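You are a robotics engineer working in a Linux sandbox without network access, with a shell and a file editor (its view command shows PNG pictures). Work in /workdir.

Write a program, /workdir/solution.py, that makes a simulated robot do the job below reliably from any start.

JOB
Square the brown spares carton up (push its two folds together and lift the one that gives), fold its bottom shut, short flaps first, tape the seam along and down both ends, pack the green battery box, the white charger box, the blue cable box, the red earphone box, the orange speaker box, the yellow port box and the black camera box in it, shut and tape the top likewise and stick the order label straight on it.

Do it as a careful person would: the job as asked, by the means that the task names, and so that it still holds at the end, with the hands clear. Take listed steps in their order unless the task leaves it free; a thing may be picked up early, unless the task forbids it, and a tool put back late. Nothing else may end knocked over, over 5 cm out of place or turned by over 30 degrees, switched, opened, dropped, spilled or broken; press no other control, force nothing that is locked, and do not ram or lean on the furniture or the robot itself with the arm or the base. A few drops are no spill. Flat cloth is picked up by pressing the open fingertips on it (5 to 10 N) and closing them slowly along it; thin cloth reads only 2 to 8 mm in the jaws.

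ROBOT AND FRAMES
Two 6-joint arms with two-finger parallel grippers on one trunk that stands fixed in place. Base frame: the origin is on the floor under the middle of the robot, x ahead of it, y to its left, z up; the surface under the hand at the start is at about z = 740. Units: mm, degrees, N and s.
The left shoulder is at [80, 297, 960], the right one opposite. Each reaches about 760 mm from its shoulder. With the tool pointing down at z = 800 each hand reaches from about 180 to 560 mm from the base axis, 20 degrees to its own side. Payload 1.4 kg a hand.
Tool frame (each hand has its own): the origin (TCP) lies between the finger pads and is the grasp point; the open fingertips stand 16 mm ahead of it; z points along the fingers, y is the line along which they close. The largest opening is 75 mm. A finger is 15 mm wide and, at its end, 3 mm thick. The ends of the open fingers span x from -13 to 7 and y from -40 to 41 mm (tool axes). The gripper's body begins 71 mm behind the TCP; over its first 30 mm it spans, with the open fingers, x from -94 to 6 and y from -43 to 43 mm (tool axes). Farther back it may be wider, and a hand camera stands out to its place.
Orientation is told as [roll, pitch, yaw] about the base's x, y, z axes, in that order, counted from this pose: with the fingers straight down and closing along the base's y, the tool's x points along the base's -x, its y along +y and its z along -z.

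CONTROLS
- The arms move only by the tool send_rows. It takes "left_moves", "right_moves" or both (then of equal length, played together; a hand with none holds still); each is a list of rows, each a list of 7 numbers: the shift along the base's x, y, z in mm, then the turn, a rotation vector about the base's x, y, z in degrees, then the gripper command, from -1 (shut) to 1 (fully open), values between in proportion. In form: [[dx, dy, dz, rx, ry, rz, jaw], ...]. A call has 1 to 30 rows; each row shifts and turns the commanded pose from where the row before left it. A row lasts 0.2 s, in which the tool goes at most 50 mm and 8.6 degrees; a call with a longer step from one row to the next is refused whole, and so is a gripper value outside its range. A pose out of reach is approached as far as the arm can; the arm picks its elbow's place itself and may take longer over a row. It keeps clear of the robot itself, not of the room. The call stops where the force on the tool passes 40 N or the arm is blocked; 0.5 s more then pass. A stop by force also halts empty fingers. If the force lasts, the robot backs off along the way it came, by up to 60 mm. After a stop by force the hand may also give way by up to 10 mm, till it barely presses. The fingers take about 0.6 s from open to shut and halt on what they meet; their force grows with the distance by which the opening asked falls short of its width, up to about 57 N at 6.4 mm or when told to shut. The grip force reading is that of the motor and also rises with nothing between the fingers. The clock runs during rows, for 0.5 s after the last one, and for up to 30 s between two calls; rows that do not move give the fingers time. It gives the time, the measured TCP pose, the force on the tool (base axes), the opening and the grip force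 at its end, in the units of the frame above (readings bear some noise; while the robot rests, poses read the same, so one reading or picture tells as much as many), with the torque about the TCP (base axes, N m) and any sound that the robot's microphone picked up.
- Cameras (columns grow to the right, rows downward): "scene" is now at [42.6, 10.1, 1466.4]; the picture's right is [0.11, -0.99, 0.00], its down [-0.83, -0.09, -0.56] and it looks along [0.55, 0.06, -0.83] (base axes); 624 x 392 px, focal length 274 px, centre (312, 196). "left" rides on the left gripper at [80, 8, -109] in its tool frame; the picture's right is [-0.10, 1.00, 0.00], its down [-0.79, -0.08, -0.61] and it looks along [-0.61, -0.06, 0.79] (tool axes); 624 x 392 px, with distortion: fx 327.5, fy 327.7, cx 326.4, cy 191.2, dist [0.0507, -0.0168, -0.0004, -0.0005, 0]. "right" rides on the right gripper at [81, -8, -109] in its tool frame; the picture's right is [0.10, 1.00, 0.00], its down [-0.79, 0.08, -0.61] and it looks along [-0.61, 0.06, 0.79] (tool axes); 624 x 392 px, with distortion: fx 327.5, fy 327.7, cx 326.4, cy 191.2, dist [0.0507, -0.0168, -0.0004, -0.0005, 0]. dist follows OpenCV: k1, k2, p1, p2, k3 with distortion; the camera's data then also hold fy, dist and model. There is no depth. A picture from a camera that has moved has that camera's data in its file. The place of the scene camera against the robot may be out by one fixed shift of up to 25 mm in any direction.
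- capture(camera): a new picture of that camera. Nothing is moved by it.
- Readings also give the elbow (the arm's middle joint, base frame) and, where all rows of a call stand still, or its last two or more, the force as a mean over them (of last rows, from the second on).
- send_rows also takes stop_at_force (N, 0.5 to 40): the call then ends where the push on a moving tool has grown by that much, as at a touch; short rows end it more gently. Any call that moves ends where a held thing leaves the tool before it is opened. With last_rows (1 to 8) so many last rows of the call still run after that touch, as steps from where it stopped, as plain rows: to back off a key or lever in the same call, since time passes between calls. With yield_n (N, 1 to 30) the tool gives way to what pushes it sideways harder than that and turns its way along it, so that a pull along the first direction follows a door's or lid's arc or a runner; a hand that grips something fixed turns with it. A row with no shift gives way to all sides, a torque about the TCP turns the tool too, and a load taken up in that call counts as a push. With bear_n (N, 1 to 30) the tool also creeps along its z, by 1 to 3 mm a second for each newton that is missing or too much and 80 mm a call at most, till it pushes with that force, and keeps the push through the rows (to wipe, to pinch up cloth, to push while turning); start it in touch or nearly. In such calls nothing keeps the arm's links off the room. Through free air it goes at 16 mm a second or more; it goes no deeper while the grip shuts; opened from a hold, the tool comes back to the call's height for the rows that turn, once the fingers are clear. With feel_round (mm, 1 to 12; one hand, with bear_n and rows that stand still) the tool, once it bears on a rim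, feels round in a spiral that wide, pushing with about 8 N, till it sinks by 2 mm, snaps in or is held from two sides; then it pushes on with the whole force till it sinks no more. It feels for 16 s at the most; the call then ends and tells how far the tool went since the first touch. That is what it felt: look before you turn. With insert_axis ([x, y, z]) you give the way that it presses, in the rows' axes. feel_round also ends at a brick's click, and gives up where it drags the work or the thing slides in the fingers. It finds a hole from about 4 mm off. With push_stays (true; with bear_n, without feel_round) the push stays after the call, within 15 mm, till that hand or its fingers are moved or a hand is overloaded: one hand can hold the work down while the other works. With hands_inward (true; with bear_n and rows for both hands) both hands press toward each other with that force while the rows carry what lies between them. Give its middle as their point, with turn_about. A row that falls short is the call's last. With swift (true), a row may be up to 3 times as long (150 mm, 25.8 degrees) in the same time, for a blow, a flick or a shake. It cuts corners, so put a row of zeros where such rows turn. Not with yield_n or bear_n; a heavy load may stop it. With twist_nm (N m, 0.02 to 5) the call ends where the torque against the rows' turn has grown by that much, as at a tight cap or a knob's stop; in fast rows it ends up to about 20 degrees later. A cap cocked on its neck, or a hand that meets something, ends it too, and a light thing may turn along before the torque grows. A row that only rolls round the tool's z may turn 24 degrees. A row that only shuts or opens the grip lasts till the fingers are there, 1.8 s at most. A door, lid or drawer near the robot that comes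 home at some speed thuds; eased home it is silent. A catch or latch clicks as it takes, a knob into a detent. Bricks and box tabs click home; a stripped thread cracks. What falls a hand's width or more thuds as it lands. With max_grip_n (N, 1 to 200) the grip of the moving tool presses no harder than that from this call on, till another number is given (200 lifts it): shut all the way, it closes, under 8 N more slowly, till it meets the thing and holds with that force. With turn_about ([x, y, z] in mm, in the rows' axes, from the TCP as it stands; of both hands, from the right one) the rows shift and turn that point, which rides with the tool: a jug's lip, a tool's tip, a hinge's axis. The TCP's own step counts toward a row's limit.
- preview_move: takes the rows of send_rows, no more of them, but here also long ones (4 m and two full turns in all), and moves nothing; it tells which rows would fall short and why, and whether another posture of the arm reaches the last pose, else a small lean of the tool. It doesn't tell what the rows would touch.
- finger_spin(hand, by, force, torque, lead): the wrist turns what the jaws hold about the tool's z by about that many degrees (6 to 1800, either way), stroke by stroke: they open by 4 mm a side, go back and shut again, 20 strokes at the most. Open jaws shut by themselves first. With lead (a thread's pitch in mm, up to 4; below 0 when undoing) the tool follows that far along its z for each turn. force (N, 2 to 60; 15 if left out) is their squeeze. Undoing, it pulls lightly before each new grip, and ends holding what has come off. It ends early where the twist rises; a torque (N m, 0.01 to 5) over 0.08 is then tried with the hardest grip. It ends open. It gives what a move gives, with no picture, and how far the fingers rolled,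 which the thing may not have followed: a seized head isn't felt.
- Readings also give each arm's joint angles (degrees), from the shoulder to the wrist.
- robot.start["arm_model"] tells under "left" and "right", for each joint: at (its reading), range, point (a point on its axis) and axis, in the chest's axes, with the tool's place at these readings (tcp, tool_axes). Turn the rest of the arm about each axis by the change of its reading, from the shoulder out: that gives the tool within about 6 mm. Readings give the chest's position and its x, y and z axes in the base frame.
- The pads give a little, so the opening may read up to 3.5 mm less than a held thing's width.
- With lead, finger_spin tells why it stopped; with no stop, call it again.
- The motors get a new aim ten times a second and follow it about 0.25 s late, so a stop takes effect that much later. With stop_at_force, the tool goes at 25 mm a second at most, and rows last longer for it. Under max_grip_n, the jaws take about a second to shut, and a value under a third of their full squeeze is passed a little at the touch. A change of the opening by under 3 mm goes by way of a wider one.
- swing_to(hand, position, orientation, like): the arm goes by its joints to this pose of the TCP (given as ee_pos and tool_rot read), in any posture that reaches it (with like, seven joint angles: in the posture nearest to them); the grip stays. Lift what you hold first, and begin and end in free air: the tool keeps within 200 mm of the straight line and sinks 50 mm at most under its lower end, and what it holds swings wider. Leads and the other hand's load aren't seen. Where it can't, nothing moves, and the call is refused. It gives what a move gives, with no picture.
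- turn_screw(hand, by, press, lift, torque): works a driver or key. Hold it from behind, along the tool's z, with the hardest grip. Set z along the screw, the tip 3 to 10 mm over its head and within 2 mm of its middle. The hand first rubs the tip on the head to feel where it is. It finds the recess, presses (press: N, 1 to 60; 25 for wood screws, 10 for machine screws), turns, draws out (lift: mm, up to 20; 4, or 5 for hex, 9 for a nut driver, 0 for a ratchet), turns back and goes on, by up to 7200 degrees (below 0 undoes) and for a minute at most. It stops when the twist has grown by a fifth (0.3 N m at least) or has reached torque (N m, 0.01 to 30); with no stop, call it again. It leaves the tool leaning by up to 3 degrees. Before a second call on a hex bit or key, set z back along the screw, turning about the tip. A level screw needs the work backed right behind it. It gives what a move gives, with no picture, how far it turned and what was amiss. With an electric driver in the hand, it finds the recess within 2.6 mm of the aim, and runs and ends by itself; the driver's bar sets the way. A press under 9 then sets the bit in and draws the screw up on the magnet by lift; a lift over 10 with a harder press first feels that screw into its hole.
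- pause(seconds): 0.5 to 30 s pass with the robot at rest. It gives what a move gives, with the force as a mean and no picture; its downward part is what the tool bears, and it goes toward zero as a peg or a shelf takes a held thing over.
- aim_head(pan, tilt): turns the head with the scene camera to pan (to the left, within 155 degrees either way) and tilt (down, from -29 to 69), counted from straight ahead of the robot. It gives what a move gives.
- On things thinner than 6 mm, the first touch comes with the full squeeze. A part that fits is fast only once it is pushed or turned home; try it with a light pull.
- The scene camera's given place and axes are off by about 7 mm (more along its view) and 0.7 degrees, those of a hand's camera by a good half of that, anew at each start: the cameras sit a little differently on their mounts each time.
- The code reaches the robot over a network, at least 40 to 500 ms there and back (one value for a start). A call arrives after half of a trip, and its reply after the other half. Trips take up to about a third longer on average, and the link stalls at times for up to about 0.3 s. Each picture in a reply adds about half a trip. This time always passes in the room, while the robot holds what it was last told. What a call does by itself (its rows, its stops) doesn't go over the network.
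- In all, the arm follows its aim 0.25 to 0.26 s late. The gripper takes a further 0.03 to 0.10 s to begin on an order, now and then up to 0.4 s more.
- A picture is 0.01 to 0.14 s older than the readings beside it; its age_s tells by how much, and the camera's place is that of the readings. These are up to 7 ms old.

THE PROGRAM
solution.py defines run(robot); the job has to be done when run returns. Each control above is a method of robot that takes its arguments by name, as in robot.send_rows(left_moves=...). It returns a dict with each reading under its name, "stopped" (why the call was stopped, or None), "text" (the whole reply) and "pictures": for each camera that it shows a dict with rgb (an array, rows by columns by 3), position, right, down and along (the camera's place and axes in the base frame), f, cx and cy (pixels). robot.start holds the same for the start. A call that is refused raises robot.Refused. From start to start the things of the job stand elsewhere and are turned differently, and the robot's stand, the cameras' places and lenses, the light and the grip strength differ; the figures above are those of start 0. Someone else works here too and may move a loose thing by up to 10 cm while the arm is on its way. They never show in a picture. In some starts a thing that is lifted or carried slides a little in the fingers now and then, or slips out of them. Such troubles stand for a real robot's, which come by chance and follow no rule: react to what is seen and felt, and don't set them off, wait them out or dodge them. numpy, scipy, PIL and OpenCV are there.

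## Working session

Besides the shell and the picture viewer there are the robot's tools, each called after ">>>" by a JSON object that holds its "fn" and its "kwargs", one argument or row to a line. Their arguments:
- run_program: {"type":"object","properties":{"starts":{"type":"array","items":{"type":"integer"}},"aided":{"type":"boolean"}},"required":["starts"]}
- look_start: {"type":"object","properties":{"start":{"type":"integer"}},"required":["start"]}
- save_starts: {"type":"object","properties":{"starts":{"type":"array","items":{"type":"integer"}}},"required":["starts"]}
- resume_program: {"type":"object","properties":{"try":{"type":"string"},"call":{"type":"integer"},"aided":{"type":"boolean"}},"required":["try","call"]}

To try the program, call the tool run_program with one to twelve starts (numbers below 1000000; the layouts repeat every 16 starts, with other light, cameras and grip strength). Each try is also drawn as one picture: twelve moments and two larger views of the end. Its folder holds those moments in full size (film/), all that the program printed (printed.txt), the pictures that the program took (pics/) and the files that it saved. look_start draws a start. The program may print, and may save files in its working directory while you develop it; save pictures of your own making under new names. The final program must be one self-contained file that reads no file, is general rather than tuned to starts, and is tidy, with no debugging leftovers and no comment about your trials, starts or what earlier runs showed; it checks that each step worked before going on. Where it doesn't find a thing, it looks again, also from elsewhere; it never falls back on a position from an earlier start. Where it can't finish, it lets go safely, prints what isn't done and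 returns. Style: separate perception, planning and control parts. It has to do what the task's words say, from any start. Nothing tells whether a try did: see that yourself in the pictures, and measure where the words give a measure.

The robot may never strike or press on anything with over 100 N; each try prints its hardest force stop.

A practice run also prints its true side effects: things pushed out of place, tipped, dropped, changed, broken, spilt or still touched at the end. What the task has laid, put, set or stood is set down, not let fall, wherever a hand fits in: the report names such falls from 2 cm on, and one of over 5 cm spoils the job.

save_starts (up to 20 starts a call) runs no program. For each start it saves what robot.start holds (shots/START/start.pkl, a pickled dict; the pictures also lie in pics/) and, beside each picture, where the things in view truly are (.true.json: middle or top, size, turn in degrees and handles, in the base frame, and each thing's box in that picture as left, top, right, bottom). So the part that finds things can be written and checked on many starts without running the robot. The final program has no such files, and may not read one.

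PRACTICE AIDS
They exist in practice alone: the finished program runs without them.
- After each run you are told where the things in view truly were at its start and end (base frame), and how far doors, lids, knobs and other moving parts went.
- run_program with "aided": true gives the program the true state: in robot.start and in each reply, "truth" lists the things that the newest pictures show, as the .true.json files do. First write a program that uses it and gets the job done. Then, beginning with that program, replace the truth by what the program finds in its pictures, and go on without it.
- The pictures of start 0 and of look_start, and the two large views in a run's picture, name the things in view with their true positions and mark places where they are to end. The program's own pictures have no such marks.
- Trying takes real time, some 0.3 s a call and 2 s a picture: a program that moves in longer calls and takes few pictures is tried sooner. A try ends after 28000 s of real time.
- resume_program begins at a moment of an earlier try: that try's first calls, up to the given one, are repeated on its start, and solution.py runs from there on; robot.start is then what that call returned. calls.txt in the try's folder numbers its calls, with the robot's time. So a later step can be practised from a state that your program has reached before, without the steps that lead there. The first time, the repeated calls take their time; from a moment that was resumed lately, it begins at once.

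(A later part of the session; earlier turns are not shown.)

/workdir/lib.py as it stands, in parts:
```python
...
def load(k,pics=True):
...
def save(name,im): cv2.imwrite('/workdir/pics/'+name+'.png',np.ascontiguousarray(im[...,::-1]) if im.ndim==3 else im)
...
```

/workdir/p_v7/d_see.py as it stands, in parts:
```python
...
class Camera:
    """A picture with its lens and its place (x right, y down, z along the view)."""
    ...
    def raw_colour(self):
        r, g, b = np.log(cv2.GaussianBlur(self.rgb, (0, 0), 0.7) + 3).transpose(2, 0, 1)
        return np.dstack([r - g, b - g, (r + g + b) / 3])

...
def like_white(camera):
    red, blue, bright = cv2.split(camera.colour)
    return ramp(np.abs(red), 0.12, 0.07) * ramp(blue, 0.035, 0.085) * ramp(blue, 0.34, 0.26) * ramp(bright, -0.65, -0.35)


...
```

```bash
cd /workdir && sed -n 140,176p p/e_find.py && sed -n 196,203p p/e_find.py && sed -n 47,66p p/g_plan.py && sed -n 398,557p p/g_plan.py
```

```text
def find_box(camera, box, reach):
    """A box within reach of where it is thought to be.  Returns a score (1 at best), the box in its place, and how well its outline fits."""
    def parts(pose):
        return [box.at(pose).corners]
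    seen, pose = like_box(camera, box), box.pose
    if reach > 40:
        pose = search(camera, seen, parts, pose, reach, range(0, 180, 30), 4)[1]
    turned, unturned = (search(camera, seen, parts, Pose(pose.p, box.pose.R), 10 if reach > 40 else reach, turns, 1.5)
                        for turns in (range(15, 170, 5), range(-10, 15, 5)))
    score, pose = turned if turned[0] > unturned[0] + 0.03 * (reach <= 40) else unturned
    x, outlined = fit([camera], lambda _: seen, lambda x: parts(pose.moved(*x)), (3, 3, 4), (4, 3, 2))
    return score, box.at(pose.moved(*x)), outlined


def find_near_box(camera, world, box, reach):
    """The score and the place of a box before a hand's camera.  It counts as lying flat unless it shows clearly better as tipped.

    A white one stands out only against the table, and only by a little.
    """
    if box.name == "white":
        camera = camera.without([World.leaflet(world.board).corners])
        camera.free *= camera.silhouette(World.tiles(world.table, (-10, -9)))
        round_it = camera.without([box.corners], 4).colours_at(level(*box.pose.p[:2], TABLE)(grid((-110, 110), (-110, 110), 0)))
        blues = [blue for red, blue, _ in round_it - camera.tint if abs(red) < 0.08 and abs(blue) < 0.15]
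        camera.tint = camera.tint + (0, np.median(blues + [0.0] * 10), 0)

    def sought(guess, within):
        score, found, outlined = find_box(camera, guess, within)
        shown = camera.silhouette([found.corners])
        score /= max((shown * camera.free).sum() / (shown.sum() + 1), 0.65)
        return score + outlined / 3 - 0.06 * found.tipped, score, found
    best = max((sought(guess, max(reach, 60)) for guess in box.attitudes()), key=lambda result: result[0])
    return (sought(box, reach) if best[2].size[2] == box.size[2] else best)[1:]


def find_packed(camera, lid, box, others):
    """A box that lies anywhere on its level in the open carton, whose walls tint the light.  Returns a score and the box in its place."""
    inside = span(lid, (-Carton.LONG / 2, Carton.LONG / 2), (-Carton.WIDE / 2, Carton.WIDE / 2), (-Carton.HIGH, -40))
    camera.free *= camera.silhouette([inside.corners])
    camera.tint = np.median(camera.raw_colour[camera.free > 0], axis=0) - CARD_COLOUR
    return find_box(camera.without([lid(other.corners) for other in others]), box, 200)[:2]


    def judge(self, touched=(), ignored=(), extra=()):
        """A function that tells how much room (mm) or joint travel (degrees), whichever is less, aims leave a hand.

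        The fingers may touch the table and the things named in touched.
        """
        for_fingers = Solids(self.world.obstacles("table", *touched, *ignored) + list(extra))
        for_body, for_guard = Solids(self.world.obstacles(*ignored) + list(extra)), Solids([World.PLATE])

        def ease(hand, aims, load=Load()):
            kin = self.arms[hand].kin
            postures = [kin.inverse(aim.pose) for aim in aims]
            margin = min(kin.margin(q) for q in postures) - 1
            if margin < 0:
                return margin - 20
            balls = [np.vstack([kin.balls(q, aim.jaw), carried(aim.pose, load.balls)]) for q, aim in zip(postures, aims)]
            return min(margin, for_fingers.clearance(np.vstack([b[:FINGER_BALLS] for b in balls])),
                       for_body.clearance(np.vstack([b[FINGER_BALLS:] for b in balls])),
                       for_guard.clearance(np.vstack([carried(aim.pose, GUARD) for aim in aims])) - 3)
        return ease

        return sweep + [span(ground, (-45, 35), (-340, 165), (0, 100))]

    def stowing(self, name, hand):
        """The best places for a box in the upright carton.  Each hand reaches the end that is away from its own side."""
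        meant = np.multiply(self.STOWAGE[name], (SIDE[hand], 1))
        rated = []
        for spot in itertools.product((self.END * SIDE[hand], *range(-24, 25, 4)), (meant[1], *range(-45, 46, 15))):
            box, room = self.stowed(name, spot)
            rated.append((min(room, 13) - np.linalg.norm(spot - meant) / 10, box))
        best = max(rating for rating, _ in rated)
        return [box.at(self.world.carton.lid @ box.pose) for rating, box in sorted(rated, key=lambda pair: -pair[0])[:2] if rating > best - 1]

    def stowed(self, name, spot):
        """A box at a spot in the lid's frame, on the bottom or on another box.

        Also tells how many mm it has to spare: beside it, under the short flaps as they are bent in, and before it would tip.
        """
        half, packed = np.divide(Box.SIZES[name], 2), list(self.world.packed.values())
        gaps = [(np.abs(spot - box.pose.p[:2]) - half[:2] - np.ptp(box.corners, axis=0)[:2] / 2).max() for box in packed]
        under = max((box for box, gap in zip(packed, gaps) if gap < 0), key=lambda box: box.top[2], default=None)
        bottom = under.top[2] if under else Carton.CARD * (1 + (abs(spot[0]) > 30)) - 2 * Carton.LID
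        to_wall = vec(Carton.LONG, Carton.WIDE) / 2 - np.abs(spot) - half[:2]
        below_hinge = -1.5 * Carton.CARD - bottom - 2 * half[2]
        rooms = [gap for box, gap in zip(packed, gaps) if box.top[2] > bottom + 3]
        rooms += [to_wall[1] - 12, max(below_hinge - 54, math.hypot(to_wall[0], below_hinge) - Carton.FLAP + 4), below_hinge - 18]
        if under:
            rooms.append((under.size / 2 - np.abs(under.pose.inv()((*spot, 0))))[:2].min() - 8)
        return Box(name, Pose((*spot, bottom + half[2]))), min(rooms)

    def packing(self, box):
        """The hand, the grasp, the place in the upright carton and the way there for a box; None if it cannot be taken as it lies."""
        carton = self.world.carton
        ease = self.judge(ignored=["carton", box.name], extra=Carton(carton.pose).panels()[:8])
        hand = self.nearer(box.pose.p)
        if box.tipped:
            return None

        def choices():
            for stowed in self.stowing(box.name, hand):
                pitches = (35, 30, 40) if abs(carton.lid.inv()(stowed.pose.p)[0]) > 50 else (0, 6, -6)
                for pitch, turn in itertools.product(pitches, (0, 180)):
                    grasp, place = box_grasp(box, turn, pitch), stowed.at(stowed.pose.moved(0, 0, turn + 90 - 90 * SIDE[hand]))
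                    if ease(hand, reaching(box, grasp)) > 3:
                        for last, first in itertools.product((0, 6, 12), (12, 22, 32)):
                            yield hand, grasp, place, lowering(first, last, place, grasp, carton.lid)
        plan, rating = best_of(choices(), lambda plan: ease(hand, plan[3]), 3.5)
        return plan if rating > -3 else None

    def foreseen(self, name, gun):
        """A planner for the time when the named box is to be packed."""
        world, order = copy.copy(self.world), list(self.STOWAGE)
        world.carton, world.gun = self.open_carton(), gun
        world.boxes = {other: box for other, box in world.boxes.items() if other in order[order.index(name):]}
        return Planner(world, self.arms)

    def grasps(self, box):
        """The hands and grasps that can take a box as it lies, the surest first."""
        ease = self.judge(ignored=[box.name])
        hands = [hand for hand in HANDS if box.pose.p[1] * SIDE[hand] > -120]
        for skews, pitch in itertools.product(((0,), (-14, 14), (-27, 27), (-38, 38)), (0, 15, 28, 38, 47, -15)):
            for skew, turn, hand in itertools.product(skews, (0, 180, 90, 270), hands):
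                grasp = box_grasp(box, turn + skew, pitch)
                if box_width(box, grasp) < OPEN - 9 and ease(hand, reaching(box, grasp)) > 3:
                    yield hand, grasp

    def within_reach(self, box):
        """Whether a box can be taken, if need be after it has been drawn nearer."""
        if any(self.grasps(box)):
            return True
        slide = self.slide(box)
        return slide is not None and any(self.grasps(slide[-1]))

    def lane(self, box):
        """The room in front of a box through which it is reached, or drawn nearer."""
        return span(level(*box.pose.p, self.heading(self.nearer(box.pose.p + (0, 50, 0)), box.pose.p)), (-170, 30), (-55, 55), (-50, 50))

    def restaging(self, box, zones, later):
        """The hand, the grasp, a place outside the zones and the way there, for a box that the planner later has to pack; or None."""
        ease = self.judge(ignored=[box.name])
        by_pitch = itertools.groupby(self.grasps(box), lambda found: round(found[1].R[2, 2], 2))
        grasps = [found for _, alike in itertools.islice(by_pitch, 4) for found in itertools.islice(alike, 3)]
        lanes = [self.lane(other) for other in self.world.boxes.values()
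                 if other.name != box.name and min(np.linalg.norm(other.pose.p - arm.kin.base) for arm in self.arms.values()) > 600]
        aims = [] if box.tipped else [(later.packing, lanes), (later.packing, [])]
        if zones or box.tipped:
            aims.append((lambda place: any(later.grasps(place)), []))
        for suits, spared in aims:
            for hand, grasp in grasps:
                for place in itertools.islice(self.free_places(box, hand, grasp, zones + spared), 300):
                    way = reaching(place, grasp, 16)
                    if ease(hand, way) > 4 and suits(place):
                        return hand, grasp, place, way
        return None

    def righting(self, box, zones):
        """The hand, the grasp, the place where a tipped box comes to lie flat, and the way that lays it so; or None."""
        ease, things = self.judge(ignored=[box.name]), Solids(self.world.obstacles("table", box.name) + zones)
        across = (found for found in self.grasps(box) if abs(found[1].R[1, 1]) > 0.99)
        for hand, grasp in itertools.islice(across, 6):
            places = itertools.chain([box], itertools.islice(self.free_places(box, hand, grasp, zones), 200))
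            for place, lean in itertools.product(places, (48, -48)):
                flat, way = place.fallen(lean), laying_flat(place, grasp, lean)
                room = min(things.clearance(flat.balls), self.world.on_table(flat.corners))
                if room > 15 and ease(hand, way) > 4 and any(self.grasps(flat)):
                    return hand, grasp, flat, way
        return None

    def free_places(self, box, hand, grasp, zones):
        """A box at places on the table that leave room round it, the handiest first."""
        x, y = World.TABLE_SIZE[:2] / 2 - 30
        spots = self.world.table(grid((-x, x), (-y, y), box.size[2] / 2, 44).reshape(-1, 3))
        away = np.linalg.norm((spots - self.arms[hand].kin.base)[:, :2], axis=1)
        things = Solids(self.world.obstacles("table", *Box.SIZES) + zones
                        + [Block(other.pose, other.size + 28) for other in self.world.boxes.values() if other.name != box.name])
        rated = []
        for spot, far in zip(spots[away < 640], away[away < 640]):
            room = things.clearance(np.array([(*spot, box.size[1] / 2)]))
            if room > 10:
                rated.append((abs(far - 400) - 4 * min(room, 50), tuple(spot)))
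        for (_, spot), turn in itertools.product(sorted(rated), (0, -35, 35, -70, 70)):
            place = box.at(level(*spot, self.heading(hand, vec(*spot)) + turn - atan2(-grasp.R[0, 1], grasp.R[1, 1])))
            if things.clearance(place.balls) > 10:
                yield place

    def slide(self, box):
        """The hand, its move and the place to which a box that cannot be taken is drawn: if it may be, one where it can.  Or None."""
        slides = itertools.islice(self.slides(box), 12)
        return best_of(slides, lambda slide: any(self.grasps(slide[-1])), 1)[0]

    def slides(self, box):
        ease, things = self.judge(ignored=[box.name]), Solids(self.world.obstacles("table", box.name))
        nearer, least = self.nearer(box.pose.p + (0, 50, 0)), min(things.clearance(box.balls) - 1, 20)
        pulls = sorted(itertools.product(range(30, 151, 20), range(-105, 106, 15)), key=lambda pull: -pull[0] * (0.3 + cos(pull[1])))
        for hand in (nearer, OTHER[nearer]):
            heading = self.heading(hand, box.pose.p)
            postures = [from_rpy(0, -pitch, heading + turn) @ rot_z(spin)
                        for turn in (0, -25, 25, -50, 50) for pitch in (25, 35, 45, 52, 58, 65, 15) for spin in (90, -90)]
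            postures = [R for R in postures if ease(hand, [sliding(R, box.top, 0, high) for high in (0, 45)]) > 0]
            for far, turn in pulls if postures else ():
                way = [box.at(box.pose.shifted(rot_z(heading + turn) @ (-far * share, 0, 0))) for share in np.linspace(0, 1, 6)]
                if min(things.clearance(stage.balls) for stage in way) > least and self.world.on_table(way[-1].corners) > 10:
                    points = np.linspace(*slide_points(box, way[-1]), 3)
                    R, rating = best_of(postures, lambda R: ease(hand, [sliding(R, point) for point in points]))
                    if rating > 0:
                        yield hand, partial(sliding, R), way[-1]

    def retreat(self, hand, start, jaw, other):
        """The aims of the short way that best frees a hand from the things and from the other arm's balls."""
        arm, solids = self.arms[hand], Solids(self.world.obstacles())
        pose = arm.kin.forward(start)
        ways = (UP / 2 - pose.R[:, 2], UP, UP + (0, SIDE[hand], 0), vec(1, SIDE[hand], 0))
        ends = [arm.kin.inverse(pose.shifted(unit(way) * far)) for far in (60, 130, 210) for way in ways]

        def room(q):
            balls = arm.balls(q, jaw)
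            return min(solids.clearance(balls), between(balls, other) - 20)
        end, _ = best_of([q for q in ends if arm.kin.margin(q) > -2] + [self.raised(hand, start, 60)], room, 15.0)
        return [Aim(arm.kin.forward(q), jaw) for q in self.spaced(arm.kin, [start, end])]
```

```bash
cd /workdir && cat > mont.py <<'E'
import sys,glob,os
from PIL import Image, ImageDraw
run=sys.argv[1]; nums=[int(a) for a in sys.argv[2].split(',')]
fs=[glob.glob(f'runs/{run}/pics/{n:03d}_*.png')[0] for n in nums]
W,H=416,261; C=4
im=Image.new('RGB',(W*C,H*((len(fs)+C-1)//C)))
for i,f in enumerate(fs):
    t=Image.open(f).convert('RGB').resize((W,H)); ImageDraw.Draw(t).text((3,3),os.path.basename(f),fill=(255,255,0)); im.paste(t,(W*(i%C),H*(i//C)))
im.save('pics/mont.png')
E
python3 mont.py 095_start295 34,36,38,40,42,44,46,48,56,60,62,75,77,82,84,97; sed -n 34,60p runs/095_start295/calls.txt | cut -c1-100
```

```text
34 88.0 s capture
35 93.2 s send_rows
36 93.7 s capture
37 97.8 s send_rows
38 98.2 s capture
39 103.6 s send_rows
40 104.2 s capture
41 109.6 s send_rows
42 110.1 s capture
43 115.5 s send_rows
44 116.0 s capture
45 121.3 s send_rows
46 121.8 s capture
47 127.2 s send_rows
48 127.6 s capture
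49 129.2 s send_rows
50 131.4 s send_rows
51 133.7 s send_rows
52 136.3 s send_rows
53 137.5 s swing_to
54 142.4 s send_rows
55 143.6 s swing_to
56 144.0 s capture
57 144.7 s capture
58 145.4 s capture
59 146.2 s capture
60 148.2 s captureTraceback (most recent call last):
  File "/workdir/mont.py", line 4, in <module>
    fs=[glob.glob(f'runs/{run}/pics/{n:03d}_*.png')[0] for n in nums]
        ~~~~~~~~~~~~~~~~~~~~~~~~~~~~~~~~~~~~~~~~~~~^^^
IndexError: list index out of range
```

View /workdir/pics/mont.png

```text
The path /workdir/pics/mont.png does not exist. Please provide a valid path.
```

```bash
cd /workdir && ls runs/095_start295/pics/*.png | xargs -n1 basename | head -50 | tr '\n' ' '; ls runs/095_start295/pics/*.png | wc -l;  ls runs/095_start291/pics/*.png | xargs -n1 basename | head -50 | tr '\n' ' '
```

```text
000_left.png 000_right.png 000_scene.png 004_scene.png 007_left.png 009_left.png 012_left.png 015_left.png 019_left.png 022_left.png 025_right.png 027_right.png 030_right.png 032_right.png 037_right.png 040_right.png 043_scene.png 044_scene.png 045_scene.png 046_scene.png 049_left.png 051_scene.png 054_right.png 057_scene.png 059_right.png 062_scene.png 064_right.png 075_scene.png 076_left.png 077_right.png 078_scene.png 079_scene.png 081_right.png 097_right.png 099_right.png 106_right.png 108_right.png 123_right.png 125_scene.png 147_scene.png 148_left.png 149_right.png 152_scene.png 160_scene.png 161_left.png 162_right.png 164_scene.png 170_scene.png 171_left.png 172_right.png 146
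000_left.png 000_right.png 000_scene.png 004_scene.png 007_left.png 009_left.png 012_left.png 014_left.png 018_left.png 021_left.png 024_right.png 026_right.png 029_right.png 031_right.png 035_right.png 038_right.png 041_scene.png 042_scene.png 043_scene.png 044_scene.png 046_left.png 063_left.png 066_left.png 082_left.png 090_scene.png 091_left.png 092_right.png 094_scene.png 120_scene.png 121_left.png 122_right.png 124_scene.png 132_scene.png 133_left.png 134_right.png 142_scene.png 143_left.png 144_right.png 146_scene.png 154_scene.png 155_left.png 156_right.png 158_scene.png 164_scene.png 165_left.png 166_right.png 175_scene.png 176_left.png 177_right.png 178_scene.png xargs: basename: terminated by signal 13
xargs: basename: terminated by signal 13
```

```bash
cd /workdir && python3 mont.py 095_start295 46,49,51,54,57,59,62,64,79,81,97,99,106,108,123,125
```

```text
(no output)
```

View /workdir/pics/mont.png

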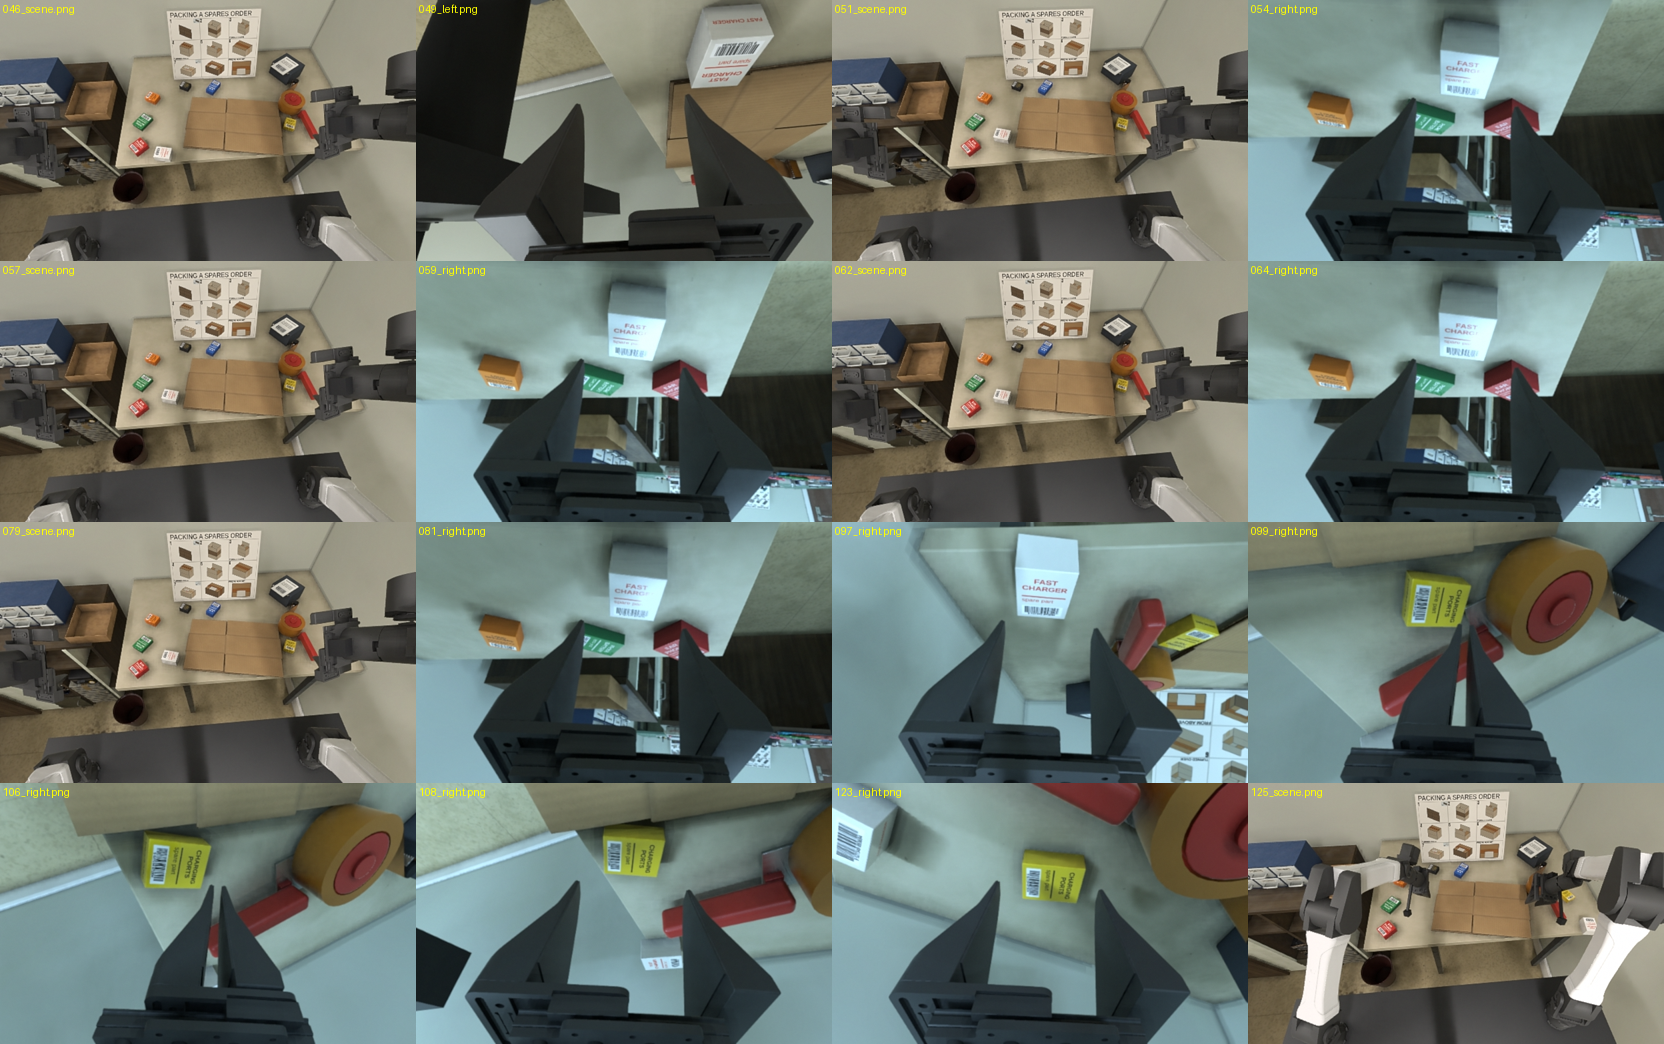

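```bash
cd /workdir && ls runs/095_start291/pics/*.png | xargs -n1 basename | sed -n 50,110p | tr '\n' ' '; sed -n '/^def like_box/,/^def /p' p/d_see.py; grep -n "COLOURLESS\|BOX_COLOURS" p/*.py | head; cat bw.py
```

```text
178_scene.png 180_scene.png 181_right.png 195_scene.png 197_scene.png 209_scene.png 210_right.png 251_scene.png 252_left.png 253_right.png 255_right.png 257_scene.png 264_scene.png 265_left.png 266_right.png 268_scene.png 275_scene.png 276_left.png 277_right.png 279_scene.png 286_scene.png 287_left.png 288_right.png 296_scene.png 297_left.png 298_right.png 300_left.png 305_left.png 307_left.png 313_left.png 316_left.png 330_left.png 332_left.png 337_scene.png 347_left.png 361_left.png 363_left.png 368_scene.png 377_right.png 382_scene.png 392_left.png 405_scene.png 406_left.png 407_right.png 408_scene.png 410_left.png 412_scene.png 415_left.png 427_scene.png 428_left.png 429_right.png 430_scene.png 432_left.png 434_scene.png 437_left.png 449_scene.png 450_left.png 451_right.png 452_scene.png 454_left.png 456_scene.png def like_box(camera, box):
    """With its print and its bar code filled in."""
    like = {"white": like_white, "orange": like_orange, "black": like_black}.get(box.name) or partial(like_hue, hue=HUES[box.name])
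    steepness = abs(unit(camera.pose.p - box.pose.p)[2])
    return filled(camera, like(camera) * camera.free, 28 * steepness)


def search(camera, likeness, model, pose, reach, turns, step):
p/d_see.py:82:COLOURLESS = ("white", "black")
p/e_find.py:183:    for name in sorted(names, key=lambda name: name in COLOURLESS):
p/e_find.py:189:            least = 0.62 if name in COLOURLESS else 0.4
from by import *
def two(i):
    s=S[i]; flat,k=truth(s); rs=np.random.RandomState(i)
    sc,b=plib.find_near_box(cam(s),s['world'],flat.at(flat.pose.moved(*rs.normal(0,6,2),rs.normal(0,3))),30)
    return i,k,sc,[a.size[2] for a in flat.attitudes()].index(b.size[2]),np.linalg.norm((b.pose.p-flat.pose.p)[:2])
with Pool(2) as p: R=p.map(two,range(len(S)))
print(len(R),sum(k>0 for _,k,*_ in R),[(S[i]['run'],S[i]['n'],S[i]['name'],k,g,round(sc,2),round(e)) for i,k,sc,g,e in R if k!=g and sc>=0.4])
```

```bash
cd /workdir && python3 mont.py 095_start291 44,46,63,66,82,90,296,300,305,307,313,316,330,337,382,392; sed -n 1,125p p/d_see.py; cat by.py
```

```text
# ======================================================================================================
# Perception: pictures, and fitting models to them
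# ======================================================================================================

class Camera:
    """A picture with its lens and its place (x right, y down, z along the view)."""

    def __init__(self, picture):
        self.rgb = picture["rgb"].astype(np.float32)
        self.K = np.array([[picture["f"], 0, picture["cx"] - 0.5], [0, picture.get("fy", picture["f"]), picture["cy"] - 0.5], [0, 0, 1]])
        self.dist = np.array(picture.get("dist", np.zeros(5)), float)
        self.pose = Pose(picture["position"], axes_along(picture["along"], picture["right"]))
        self.tint = np.zeros(3)
        self.free = np.ones(self.rgb.shape[:2], np.float32)

    @cached_property
    def raw_colour(self):
        r, g, b = np.log(cv2.GaussianBlur(self.rgb, (0, 0), 0.7) + 3).transpose(2, 0, 1)
        return np.dstack([r - g, b - g, (r + g + b) / 3])

    @property
    def colour(self):
        """Redness, blueness and brightness of each pixel, as logarithms, counted from the table's."""
        return self.raw_colour - self.tint.astype(np.float32)

    def ideal(self, points, pose=None):
        """Points as a pinhole of focal length one would show them."""
        local = (pose or self.pose).inv()(points)
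        return local[..., :2] / np.maximum(local[..., 2:], 1.0)

    def project(self, points, pose=None):
        xy = self.ideal(points, pose)
        r2 = np.minimum((xy ** 2).sum(-1, keepdims=True), 2.5)
        slant = self.dist[[3, 2]]
        xy = xy * (1 + self.dist[0] * r2 + self.dist[1] * r2 ** 2 + 2 * (xy @ slant)[..., None]) + r2 * slant
        return xy * self.K[[0, 1], [0, 1]] + self.K[:2, 2]

    def cast(self, points, height):
        """Where the lines of sight through points meet a level plane."""
        rays = points - self.pose.p
        return self.pose.p + rays * (height - self.pose.p[2]) / np.minimum(rays[..., 2:], -1.0)

    def silhouette(self, parts, rim=0):
        """A mask of what convex parts in front of the camera take up, with a rim of so many pixels."""
        mask = np.zeros_like(self.free)
        for part in parts:
            if self.pose.inv()(part)[:, 2].min() > 20:
                hull = cv2.convexHull(np.clip(self.project(part), -3000, 3000).round().astype(np.int32))
                cv2.fillConvexPoly(mask, hull, 1)
                cv2.polylines(mask, [hull], True, 1, 2 * rim + 1)
        return mask

    def without(self, parts, rim=2):
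        """The same picture, with what convex parts hide left out."""
        camera = copy.copy(self)
        camera.free = self.free * (1 - self.silhouette(parts, rim))
        return camera

    def colours_at(self, points):
        """The unbalanced colours of those of a grid of points that are in view."""
        pixels = self.project(points)
        return sample(self.raw_colour, pixels)[sample(self.free, pixels) > 0.9]


def sample(image, pixels):
    pixels = pixels.astype(np.float32)
    return cv2.remap(image, pixels[..., 0], pixels[..., 1], cv2.INTER_LINEAR)


def ramp(values, zero, one):
    return np.clip((values - zero) / (one - zero), 0, 1).astype(np.float32)


def grid(x, y, z, count=30):
    return np.dstack(np.meshgrid(np.linspace(*x, count), np.linspace(*y, count), [z]))


# Each of the following tells, from 0 to 1, how much each pixel of a picture looks like something.

CARD_COLOUR = vec(0.16, -0.18, -0.3)
HUES = {"red": 7, "blue": 122, "green": 200, "yellow": 275}
COLOURLESS = ("white", "black")
TAPE_HUE = 310


def filled(camera, image, width):
    """With gaps closed that are narrower than so many mm at the table's distance."""
    size = 2 * int(np.clip(width * camera.K[0, 0] / (camera.pose.p[2] - TABLE) / 2, 1, 50)) + 1
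    return cv2.morphologyEx(image, cv2.MORPH_CLOSE, np.ones((size, size), np.uint8))


def like_card(camera):
    red, blue, _ = cv2.split(camera.colour)
    return ramp(red - blue, 0.1, 0.27) * ramp(red + 0.35 * blue, 0.0, 0.05) * ramp(blue + 0.3 * red, 0.0, -0.05)


def like_table(camera):
    red, blue, bright = cv2.split(camera.colour)
    return ramp(np.abs(red + 0.15 * blue), 0.04, 0.015) * ramp(np.abs(blue + 0.02), 0.1, 0.06) * ramp(bright, -0.9, -0.6)


def like_white(camera):
    red, blue, bright = cv2.split(camera.colour)
    return ramp(np.abs(red), 0.12, 0.07) * ramp(blue, 0.035, 0.085) * ramp(blue, 0.34, 0.26) * ramp(bright, -0.65, -0.35)


def like_paper(camera):
    return filled(camera, like_white(camera), 30)


def like_label(camera):
    """With its print filled in, but not the rim of its feeder."""
    red, blue, bright = cv2.split(camera.colour)
    return filled(camera, ramp(np.abs(red), 0.13, 0.08) * ramp(blue - red, 0.05, 0.1) * ramp(blue, 0.34, 0.26) * ramp(bright, -0.65, -0.35), 10)


def like_hue(camera, hue):
    red, blue, _ = cv2.split(camera.colour)
    along, across = red * cos(hue) + blue * sin(hue), blue * cos(hue) - red * sin(hue)
    weakest = 0.3 if 260 < hue < 330 else 0.14
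    return ramp(along, weakest, weakest + 0.16) * ramp(np.abs(across) - 0.2 * along, 0.09, 0.03)


def like_gun(camera):
    return filled(camera, np.maximum(like_hue(camera, 0), like_hue(camera, TAPE_HUE)), 12)
import sys,pickle,time
from off import *
import plib
plib.trace=lambda *a:None
from multiprocessing import Pool
S=pickle.load(open('bx.pkl','rb'))
def cam(s):
    c=object.__new__(Camera); c.__dict__.update(s['cd']); c.rgb=cv2.imdecode(s['rgb'],1).astype(np.float32); c.free=cv2.imdecode(s['free'],0).astype(np.float32); return c
def truth(s):
    t=s['t']; flat=Box(s['name'],level(*(np.array(t['centre'])+s['gauge'])[:2],TABLE+Box.SIZES[s['name']][2]/2,t['yaw']+90))
    k=0 if t.get('tilt',0)<45 or t['tilt']>135 else 1+int(np.argmin([abs(b.pose.p[2]-t['centre'][2]) for b in flat.attitudes()[1:]]))
    return flat,k
def one(i):
    s=S[i]; flat,k=truth(s); c=cam(s); out=[]; got={}
    fb,ft=plib.find_box,plib.fit
    def fit2(*a): r=ft(*a); got['q']=r[1]; got['cam']=a[0][0]; got['seen']=a[1](0); return r
    plib.fit=fit2
    for b in flat.attitudes():
        sc,box=plib.find_near_box(c,s['world'],b,30 if not b.tipped else 60)
        sil=got['cam'].silhouette([box.corners]); wide=got['cam'].silhouette([box.corners],25); fr=got['cam'].free; seen=got['seen']
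        iou=(sil*seen*fr).sum()/((np.maximum(sil,seen*wide)*fr).sum()+1)
        out.append((sc,got['q'],iou,np.linalg.norm((box.pose.p-flat.pose.p)[:2])))
    plib.fit=ft
    return i,k,np.array(out)
if __name__=='__main__':
    t=time.time()
    with Pool(2) as p: R=p.map(one,range(len(S)))
    pickle.dump(R,open('by.pkl','wb')); print(time.time()-t)
    for nm,f in (('score',lambda o:o[:,0]),('q',lambda o:o[:,1]),('iou',lambda o:o[:,2]),('sum',lambda o:o[:,:3].sum(1)),('s+q',lambda o:o[:,:2].sum(1))):
        d=lambda o:f(o)[1:].max()-f(o)[0]
        fl=sorted(d(o) for i,k,o in R if k==0 and o[:,0].max()>0.4); tp=sorted(d(o) for i,k,o in R if k and o[:,0].max()>0.4)
        print(nm,len(fl),'flat top',' '.join('%.2f'%v for v in fl[-10:]),'med %.2f'%np.median(fl),'| tipped',len(tp),' '.join('%.2f'%v for v in np.percentile(tp,(0,5,10,20,30,50))),'right kind',np.mean([f(o).argmax()==k for i,k,o in R if k]).round(2))
```

View /workdir/pics/mont.png

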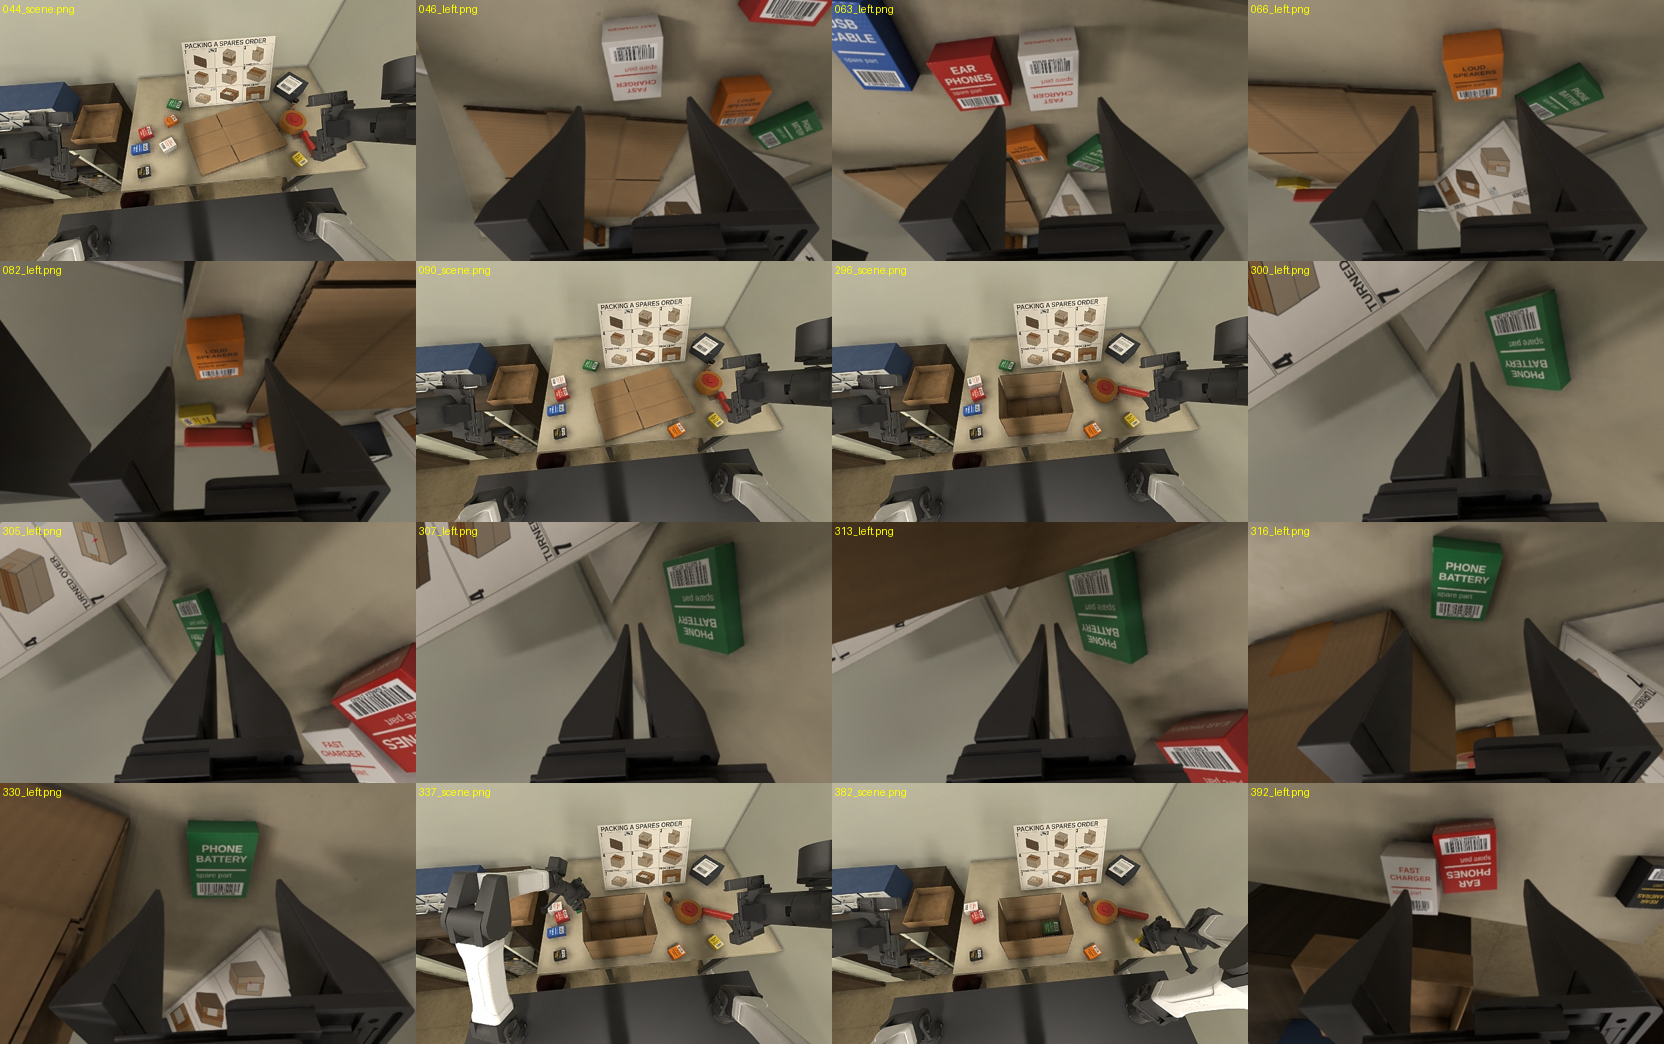

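```bash
cd /workdir && diff p_v6/i_job.py p_v7/i_job.py; grep -n "def reaching\b" -A8 p/f_moves.py; grep -n "def box_grasp" -A22 p/f_moves.py; sed -n 286,306p p/e_find.py; sed -n 145,158p p/g_plan.py; cat runs/095_start295/pics/054_right.json | head -c 700; head -30 off.py
```

```text
151,153c151,152
<         def find(camera):
<             self.world.boxes.update(find_boxes(camera, self.world, [name for name in names if name not in self.world.boxes]))
<             return all(name in self.world.boxes for name in names)
---
>         """Look round for boxes.  Those that nowhere show as lying flat are sought as tipped, in the same pictures."""
>         boxes = self.world.boxes
155c154,158
<             self.seek("a box", find)
---
>             for tipped, cameras in zip((False, True), itertools.tee(self.look_round())):
>                 for camera in cameras:
>                     boxes.update(find_boxes(camera, self.world, [name for name in names if name not in boxes], tipped))
>                     if all(name in boxes for name in names):
>                         return
157a161
>         raise Failed("a box is not to be seen")
246c250
<             if box and max(box.pose.gap(planned.pose)) < 15:
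---
>             if box and box.size[2] == planned.size[2] and max(box.pose.gap(planned.pose)) < 15:
368c372,373
<             if Solids(zones).clearance(box.balls) > 0 and later.within_reach(box) or not self.shift(box, zones, later):
---
>             lies_well = not box.tipped and Solids(zones).clearance(box.balls) > 0 and later.within_reach(box)
>             if lies_well or not self.shift(box, zones, later):
372c377,379
<         """Put a box in a better place, or draw it nearer.  Returns whether there was any way to."""
---
>         """Lay a tipped box flat, put a box in a better place, or draw it nearer.  Returns whether there was any way to."""
>         def plan(box):
>             return box.tipped and self.planner.righting(box, zones) or self.planner.restaging(box, zones, later)
374c381
<         chosen = self.take_box(box.name, lambda box: self.planner.restaging(box, zones, later))
---
>         chosen = self.take_box(box.name, plan)
189:def reaching(box, grasp, room=22.0):
190-    """The aims well over a box, just over it and round it."""
191-    aim = Aim(box.pose @ grasp, min(box_width(box, grasp) + room, OPEN))
192-    return [aim.shifted(UP * high - aim.pose.R[:, 2] * back) for high, back in ((15, 55), (12, 14), (0, 0))]
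193-
194-
195-def laying_flat(box, grasp, lean):
196-    """The aims that set a tipped box down leaning past its balance.  It sinks flat as the fingers are drawn out along it."""
197-    down = reaching(box.leaning(lean), grasp, 12)[-1]
176:def box_grasp(box, turn, pitch):
177-    """The tool's pose in a box's frame."""
178-    half = box.size[2] / 2
179-    high = max(half - 17, 3 + 8 * sin(abs(pitch)) - half)
180-    return touch(rot_z(turn) @ (7 * sin(pitch), 0, high), from_rpy(0, -pitch, turn)).pose
181-
182-
183-def box_width(box, grasp):
184-    """How wide a box is for the fingers."""
185-    along, across = np.abs(grasp.R[:2, 1])
186-    return min((box.size[0] + 16 * across) / max(along, 1e-6), (box.size[1] + 16 * along) / max(across, 1e-6))
187-
188-
189-def reaching(box, grasp, room=22.0):
190-    """The aims well over a box, just over it and round it."""
191-    aim = Aim(box.pose @ grasp, min(box_width(box, grasp) + room, OPEN))
192-    return [aim.shifted(UP * high - aim.pose.R[:, 2] * back) for high, back in ((15, 55), (12, 14), (0, 0))]
193-
194-
195-def laying_flat(box, grasp, lean):
196-    """The aims that set a tipped box down leaning past its balance.  It sinks flat as the fingers are drawn out along it."""
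197-    down = reaching(box.leaning(lean), grasp, 12)[-1]
198-    back = unit(down.pose.R[:, 2] * (1, 1, 0.5))
class HandShot(Camera):
    """A picture from a hand's camera, with the posture in which it was taken."""

    def __init__(self, picture, hand, mount, lead, jaw):
        super().__init__(picture)
        self.hand, self.mount, self.jaw = hand, mount, jaw
        tool = self.pose @ mount.inv()
        motors = Kinematics(hand).inverse(tool)
        if motors is None:
            raise Failed(f"the {hand} arm is stretched too far to tell its posture")
        self.joints = motors - slack(motors, lead)
        self.free = 1 - self.silhouette([tool(finger_corners(jaw, side)) for side in (-1, 1)], 18)
        self.free[315:] = 0

    def place(self, errors):
        return Kinematics(self.hand, errors).forward(self.joints) @ self.mount @ errors.slip

    def fingertips(self, errors):
        return self.project(np.array([(5, side * (self.jaw / 2 + 2.4), 16) for side in (-1, 1)]), self.mount @ errors.slip)


    def view(self, hand, target, distance):
        heading = self.heading(hand, target)
        choices = [(0, pitch, heading + turn, distance + farther)
                   for farther in (0, 60, 120) for pitch in (15, 5, -5, -15, -25, -35) for turn in (0, -40, 40)]
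        return self.choose(hand, viewing, choices, [(target,)], lambda *way: self.judge()(*way) / 2)(target)

    def view_from(self, hand, target, distance, direction, angle):
        """A sideways hand's view of a target, from about an angle off a direction."""
        def off(choice):
            return abs(math.degrees(math.acos(unit(viewing(*choice, target).pose(EYE) - target) @ direction)) - angle)
        side = SIDE[hand]
        choices = [(side * roll, pitch, -side * yaw, distance)
                   for roll in range(-30, 61, 15) for pitch in range(-60, 31, 15) for yaw in range(60, 136, 15)]
        return self.choose(hand, viewing, sorted(choices, key=off), [(target,)], lambda *way: self.judge()(*way) / 2)(target)
{"position": [423.9, -49.6, 892.5], "right": [-0.9782, 0.2073, -0.0134], "down": [0.072, 0.3994, 0.9139], "along": [0.1948, 0.893, -0.4057], "f": 327.5, "cx": 326.4, "cy": 191.2, "fy": 327.7, "dist": [0.0507, -0.0168, -0.0004, -0.0005, 0], "model": "radial", "age_s": 0.075}# offline access to logged runs: cams(run) -> {call: Camera(.name,.truth)}, states(run) -> {step:(call,job)}
from plib import *
import plib
FIRST=0;LAST=99;SNAP={};SKIP=();LIMIT=1e9
_s=open('/workdir/dev.py').read().replace('def trace(','def trace_dev(').replace('Worker.look=look','')
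exec(_s,plib.__dict__)
from plib import *
def cams(run):
    out={}
    for n,fn,kw,r in load(run):
        if fn=='capture': last=r
        elif fn=='camera':
            c=Camera(last['pictures'][kw['name']]); c.pose=thaw(kw['pose']); c.tint=kw['tint']; c.free=cv2.imdecode(kw['free'],0).astype(np.float32); c.name=kw['name']
            c.truth={t['name'].replace('brown spares ',''):t for t in last.get('truth') or []}; out[n]=c
    return out
def states(run):
    out={}
    for n,fn,kw,r in load(run,False):
        if fn=='state': j=revive(kw['job'],None); j.gauge=kw['gauge']; j.call=n; out[kw['step']]=j
    return out
def wall(cam,lid,end,sc=3):
    Y,Z=np.meshgrid(np.arange(-95,95,1/sc)*end,np.arange(10,-115,-1/sc))
    im=sample(cam.rgb,cam.project(lid(np.dstack([np.full_like(Y,end*123.5),Y,Z])))); im=np.ascontiguousarray((255*(im/255)**.7).astype(np.uint8))
    for z in range(0,-105,-10): r=(10-z)*sc; cv2.line(im,(60*sc,r),(65*sc,r),(0,255,255),1); cv2.putText(im,str(-z),(50*sc,r+4),0,.4,(0,0,255),1)
    cv2.line(im,(95*sc,0),(95*sc,20),(0,255,255),1)
    return im
def lidview(cam,lid,sc=2):
    X,Y=np.meshgrid(np.arange(-140,140,1/sc),np.arange(95,-95,-1/sc))
    im=sample(cam.rgb,cam.project(lid(np.dstack([X,Y,0*X])))); return np.ascontiguousarray((255*(im/255)**.7).astype(np.uint8))
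```

```bash
cd /workdir && ls -d p_v*; for v in p_v3 p_v4 p_v5; do grep -n -B3 "missed.clear" $v/i_job.py; done; cat > w1.py <<'E'
from by import *
import json
from PIL import Image
def pic(f):
    d=json.load(open(f[:-3]+'json')); d['rgb']=np.array(Image.open(f).convert('RGB')); return Camera(d)
rows=[]
for f in ['runs/095_start295/pics/054_right.png','runs/095_start295/pics/097_right.png','runs/095_start291/pics/503_left.png']:
    c=pic(f); r,b,l=cv2.split(c.raw_colour)
    t=np.median(c.raw_colour[20:140,150:500].reshape(-1,3),0); c.tint=t; print(t)
    g=lambda a:np.dstack([np.clip(a,0,1)*255]*3).astype(np.uint8)
    rows.append(np.hstack([c.rgb.astype(np.uint8),g(0.3+(b-t[1])*4),g(like_white(c))])[:230])
Image.fromarray(np.vstack(rows)).save('pics/w1.png')
E
OMP_NUM_THREADS=1 timeout 100 python3 w1.py
```

```text
p_v1
p_v2
p_v3
p_v4
p_v5
p_v6
p_v7
152-        try:
153-            self.seek("a box", find)
154-        finally:
155:            self.world.missed.clear()
154-        try:
155-            self.seek("a box", find)
156-        finally:
157:            self.world.missed.clear()
154-        try:
155-            self.seek("a box", find)
156-        finally:
157:            self.world.missed.clear()
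[-0.2 -0.   5.1]
[-0.2 -0.   5. ]
[ 0.1 -0.2  4.7]
```

View /workdir/pics/w1.png

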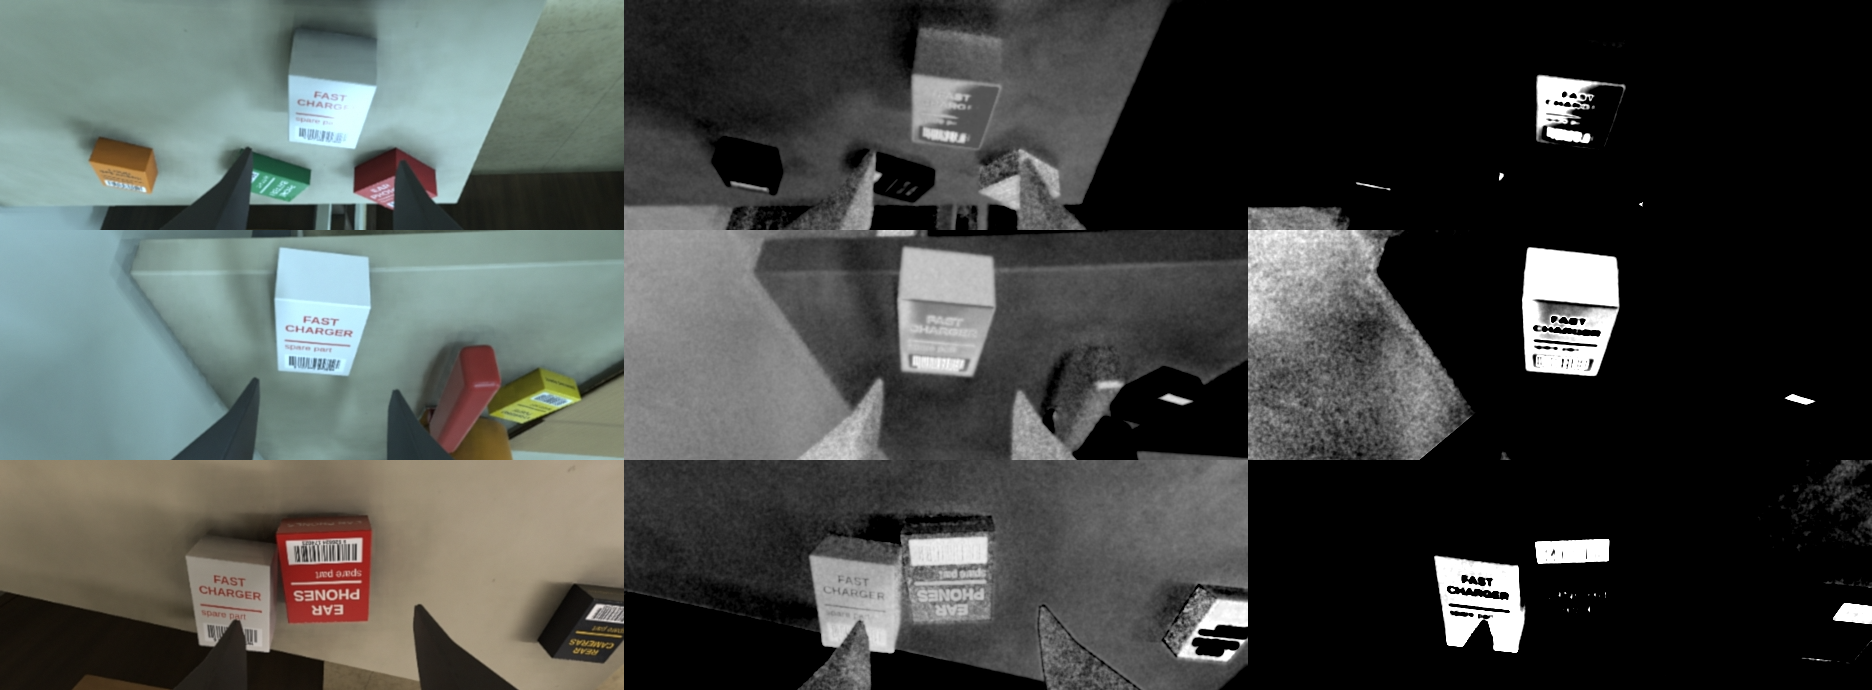

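```bash
cd /workdir && cat > w2.py <<'E'
import glob,numpy as np,cv2
from PIL import Image, ImageDraw
fs=[]
for d in sorted(glob.glob('runs/0[789]*_start*')):
    p=sorted(glob.glob(d+'/pics/*.png'))
    fs+=[f for f in p if 'scene' in f][2:3]+[f for f in p if 'scene' not in f][2:22:2]
R=[]
for f in fs:
    im=cv2.imread(f); m=cv2.erode((im[...,0]>249).astype(np.uint8),np.ones((5,5),np.uint8)); R.append((int(m.sum()),f))
R.sort(reverse=True); print(len(R),[r[0] for r in R[:400:20]])
sel=[r for r in R if 'scene' in r[1]][:6]+[r for r in R if 'scene' not in r[1]][:30:5]
W,H=416,261
im=Image.new('RGB',(W*4,H*3))
for i,(n,f) in enumerate(sel):
    a=np.array(Image.open(f).convert('RGB')); a[a[...,2]>249]=(255,0,255); t=Image.fromarray(a).resize((W,H)); ImageDraw.Draw(t).text((3,3),f[5:]+str(n),fill=(255,255,0)); im.paste(t,(W*(i%4),H*(i//4)))
im.save('pics/w2.png')
E
OMP_NUM_THREADS=1 timeout 200 python3 w2.py
```

```text
1641 [10626, 85, 7, 0, 0, 0, 0, 0, 0, 0, 0, 0, 0, 0, 0, 0, 0, 0, 0, 0]
```

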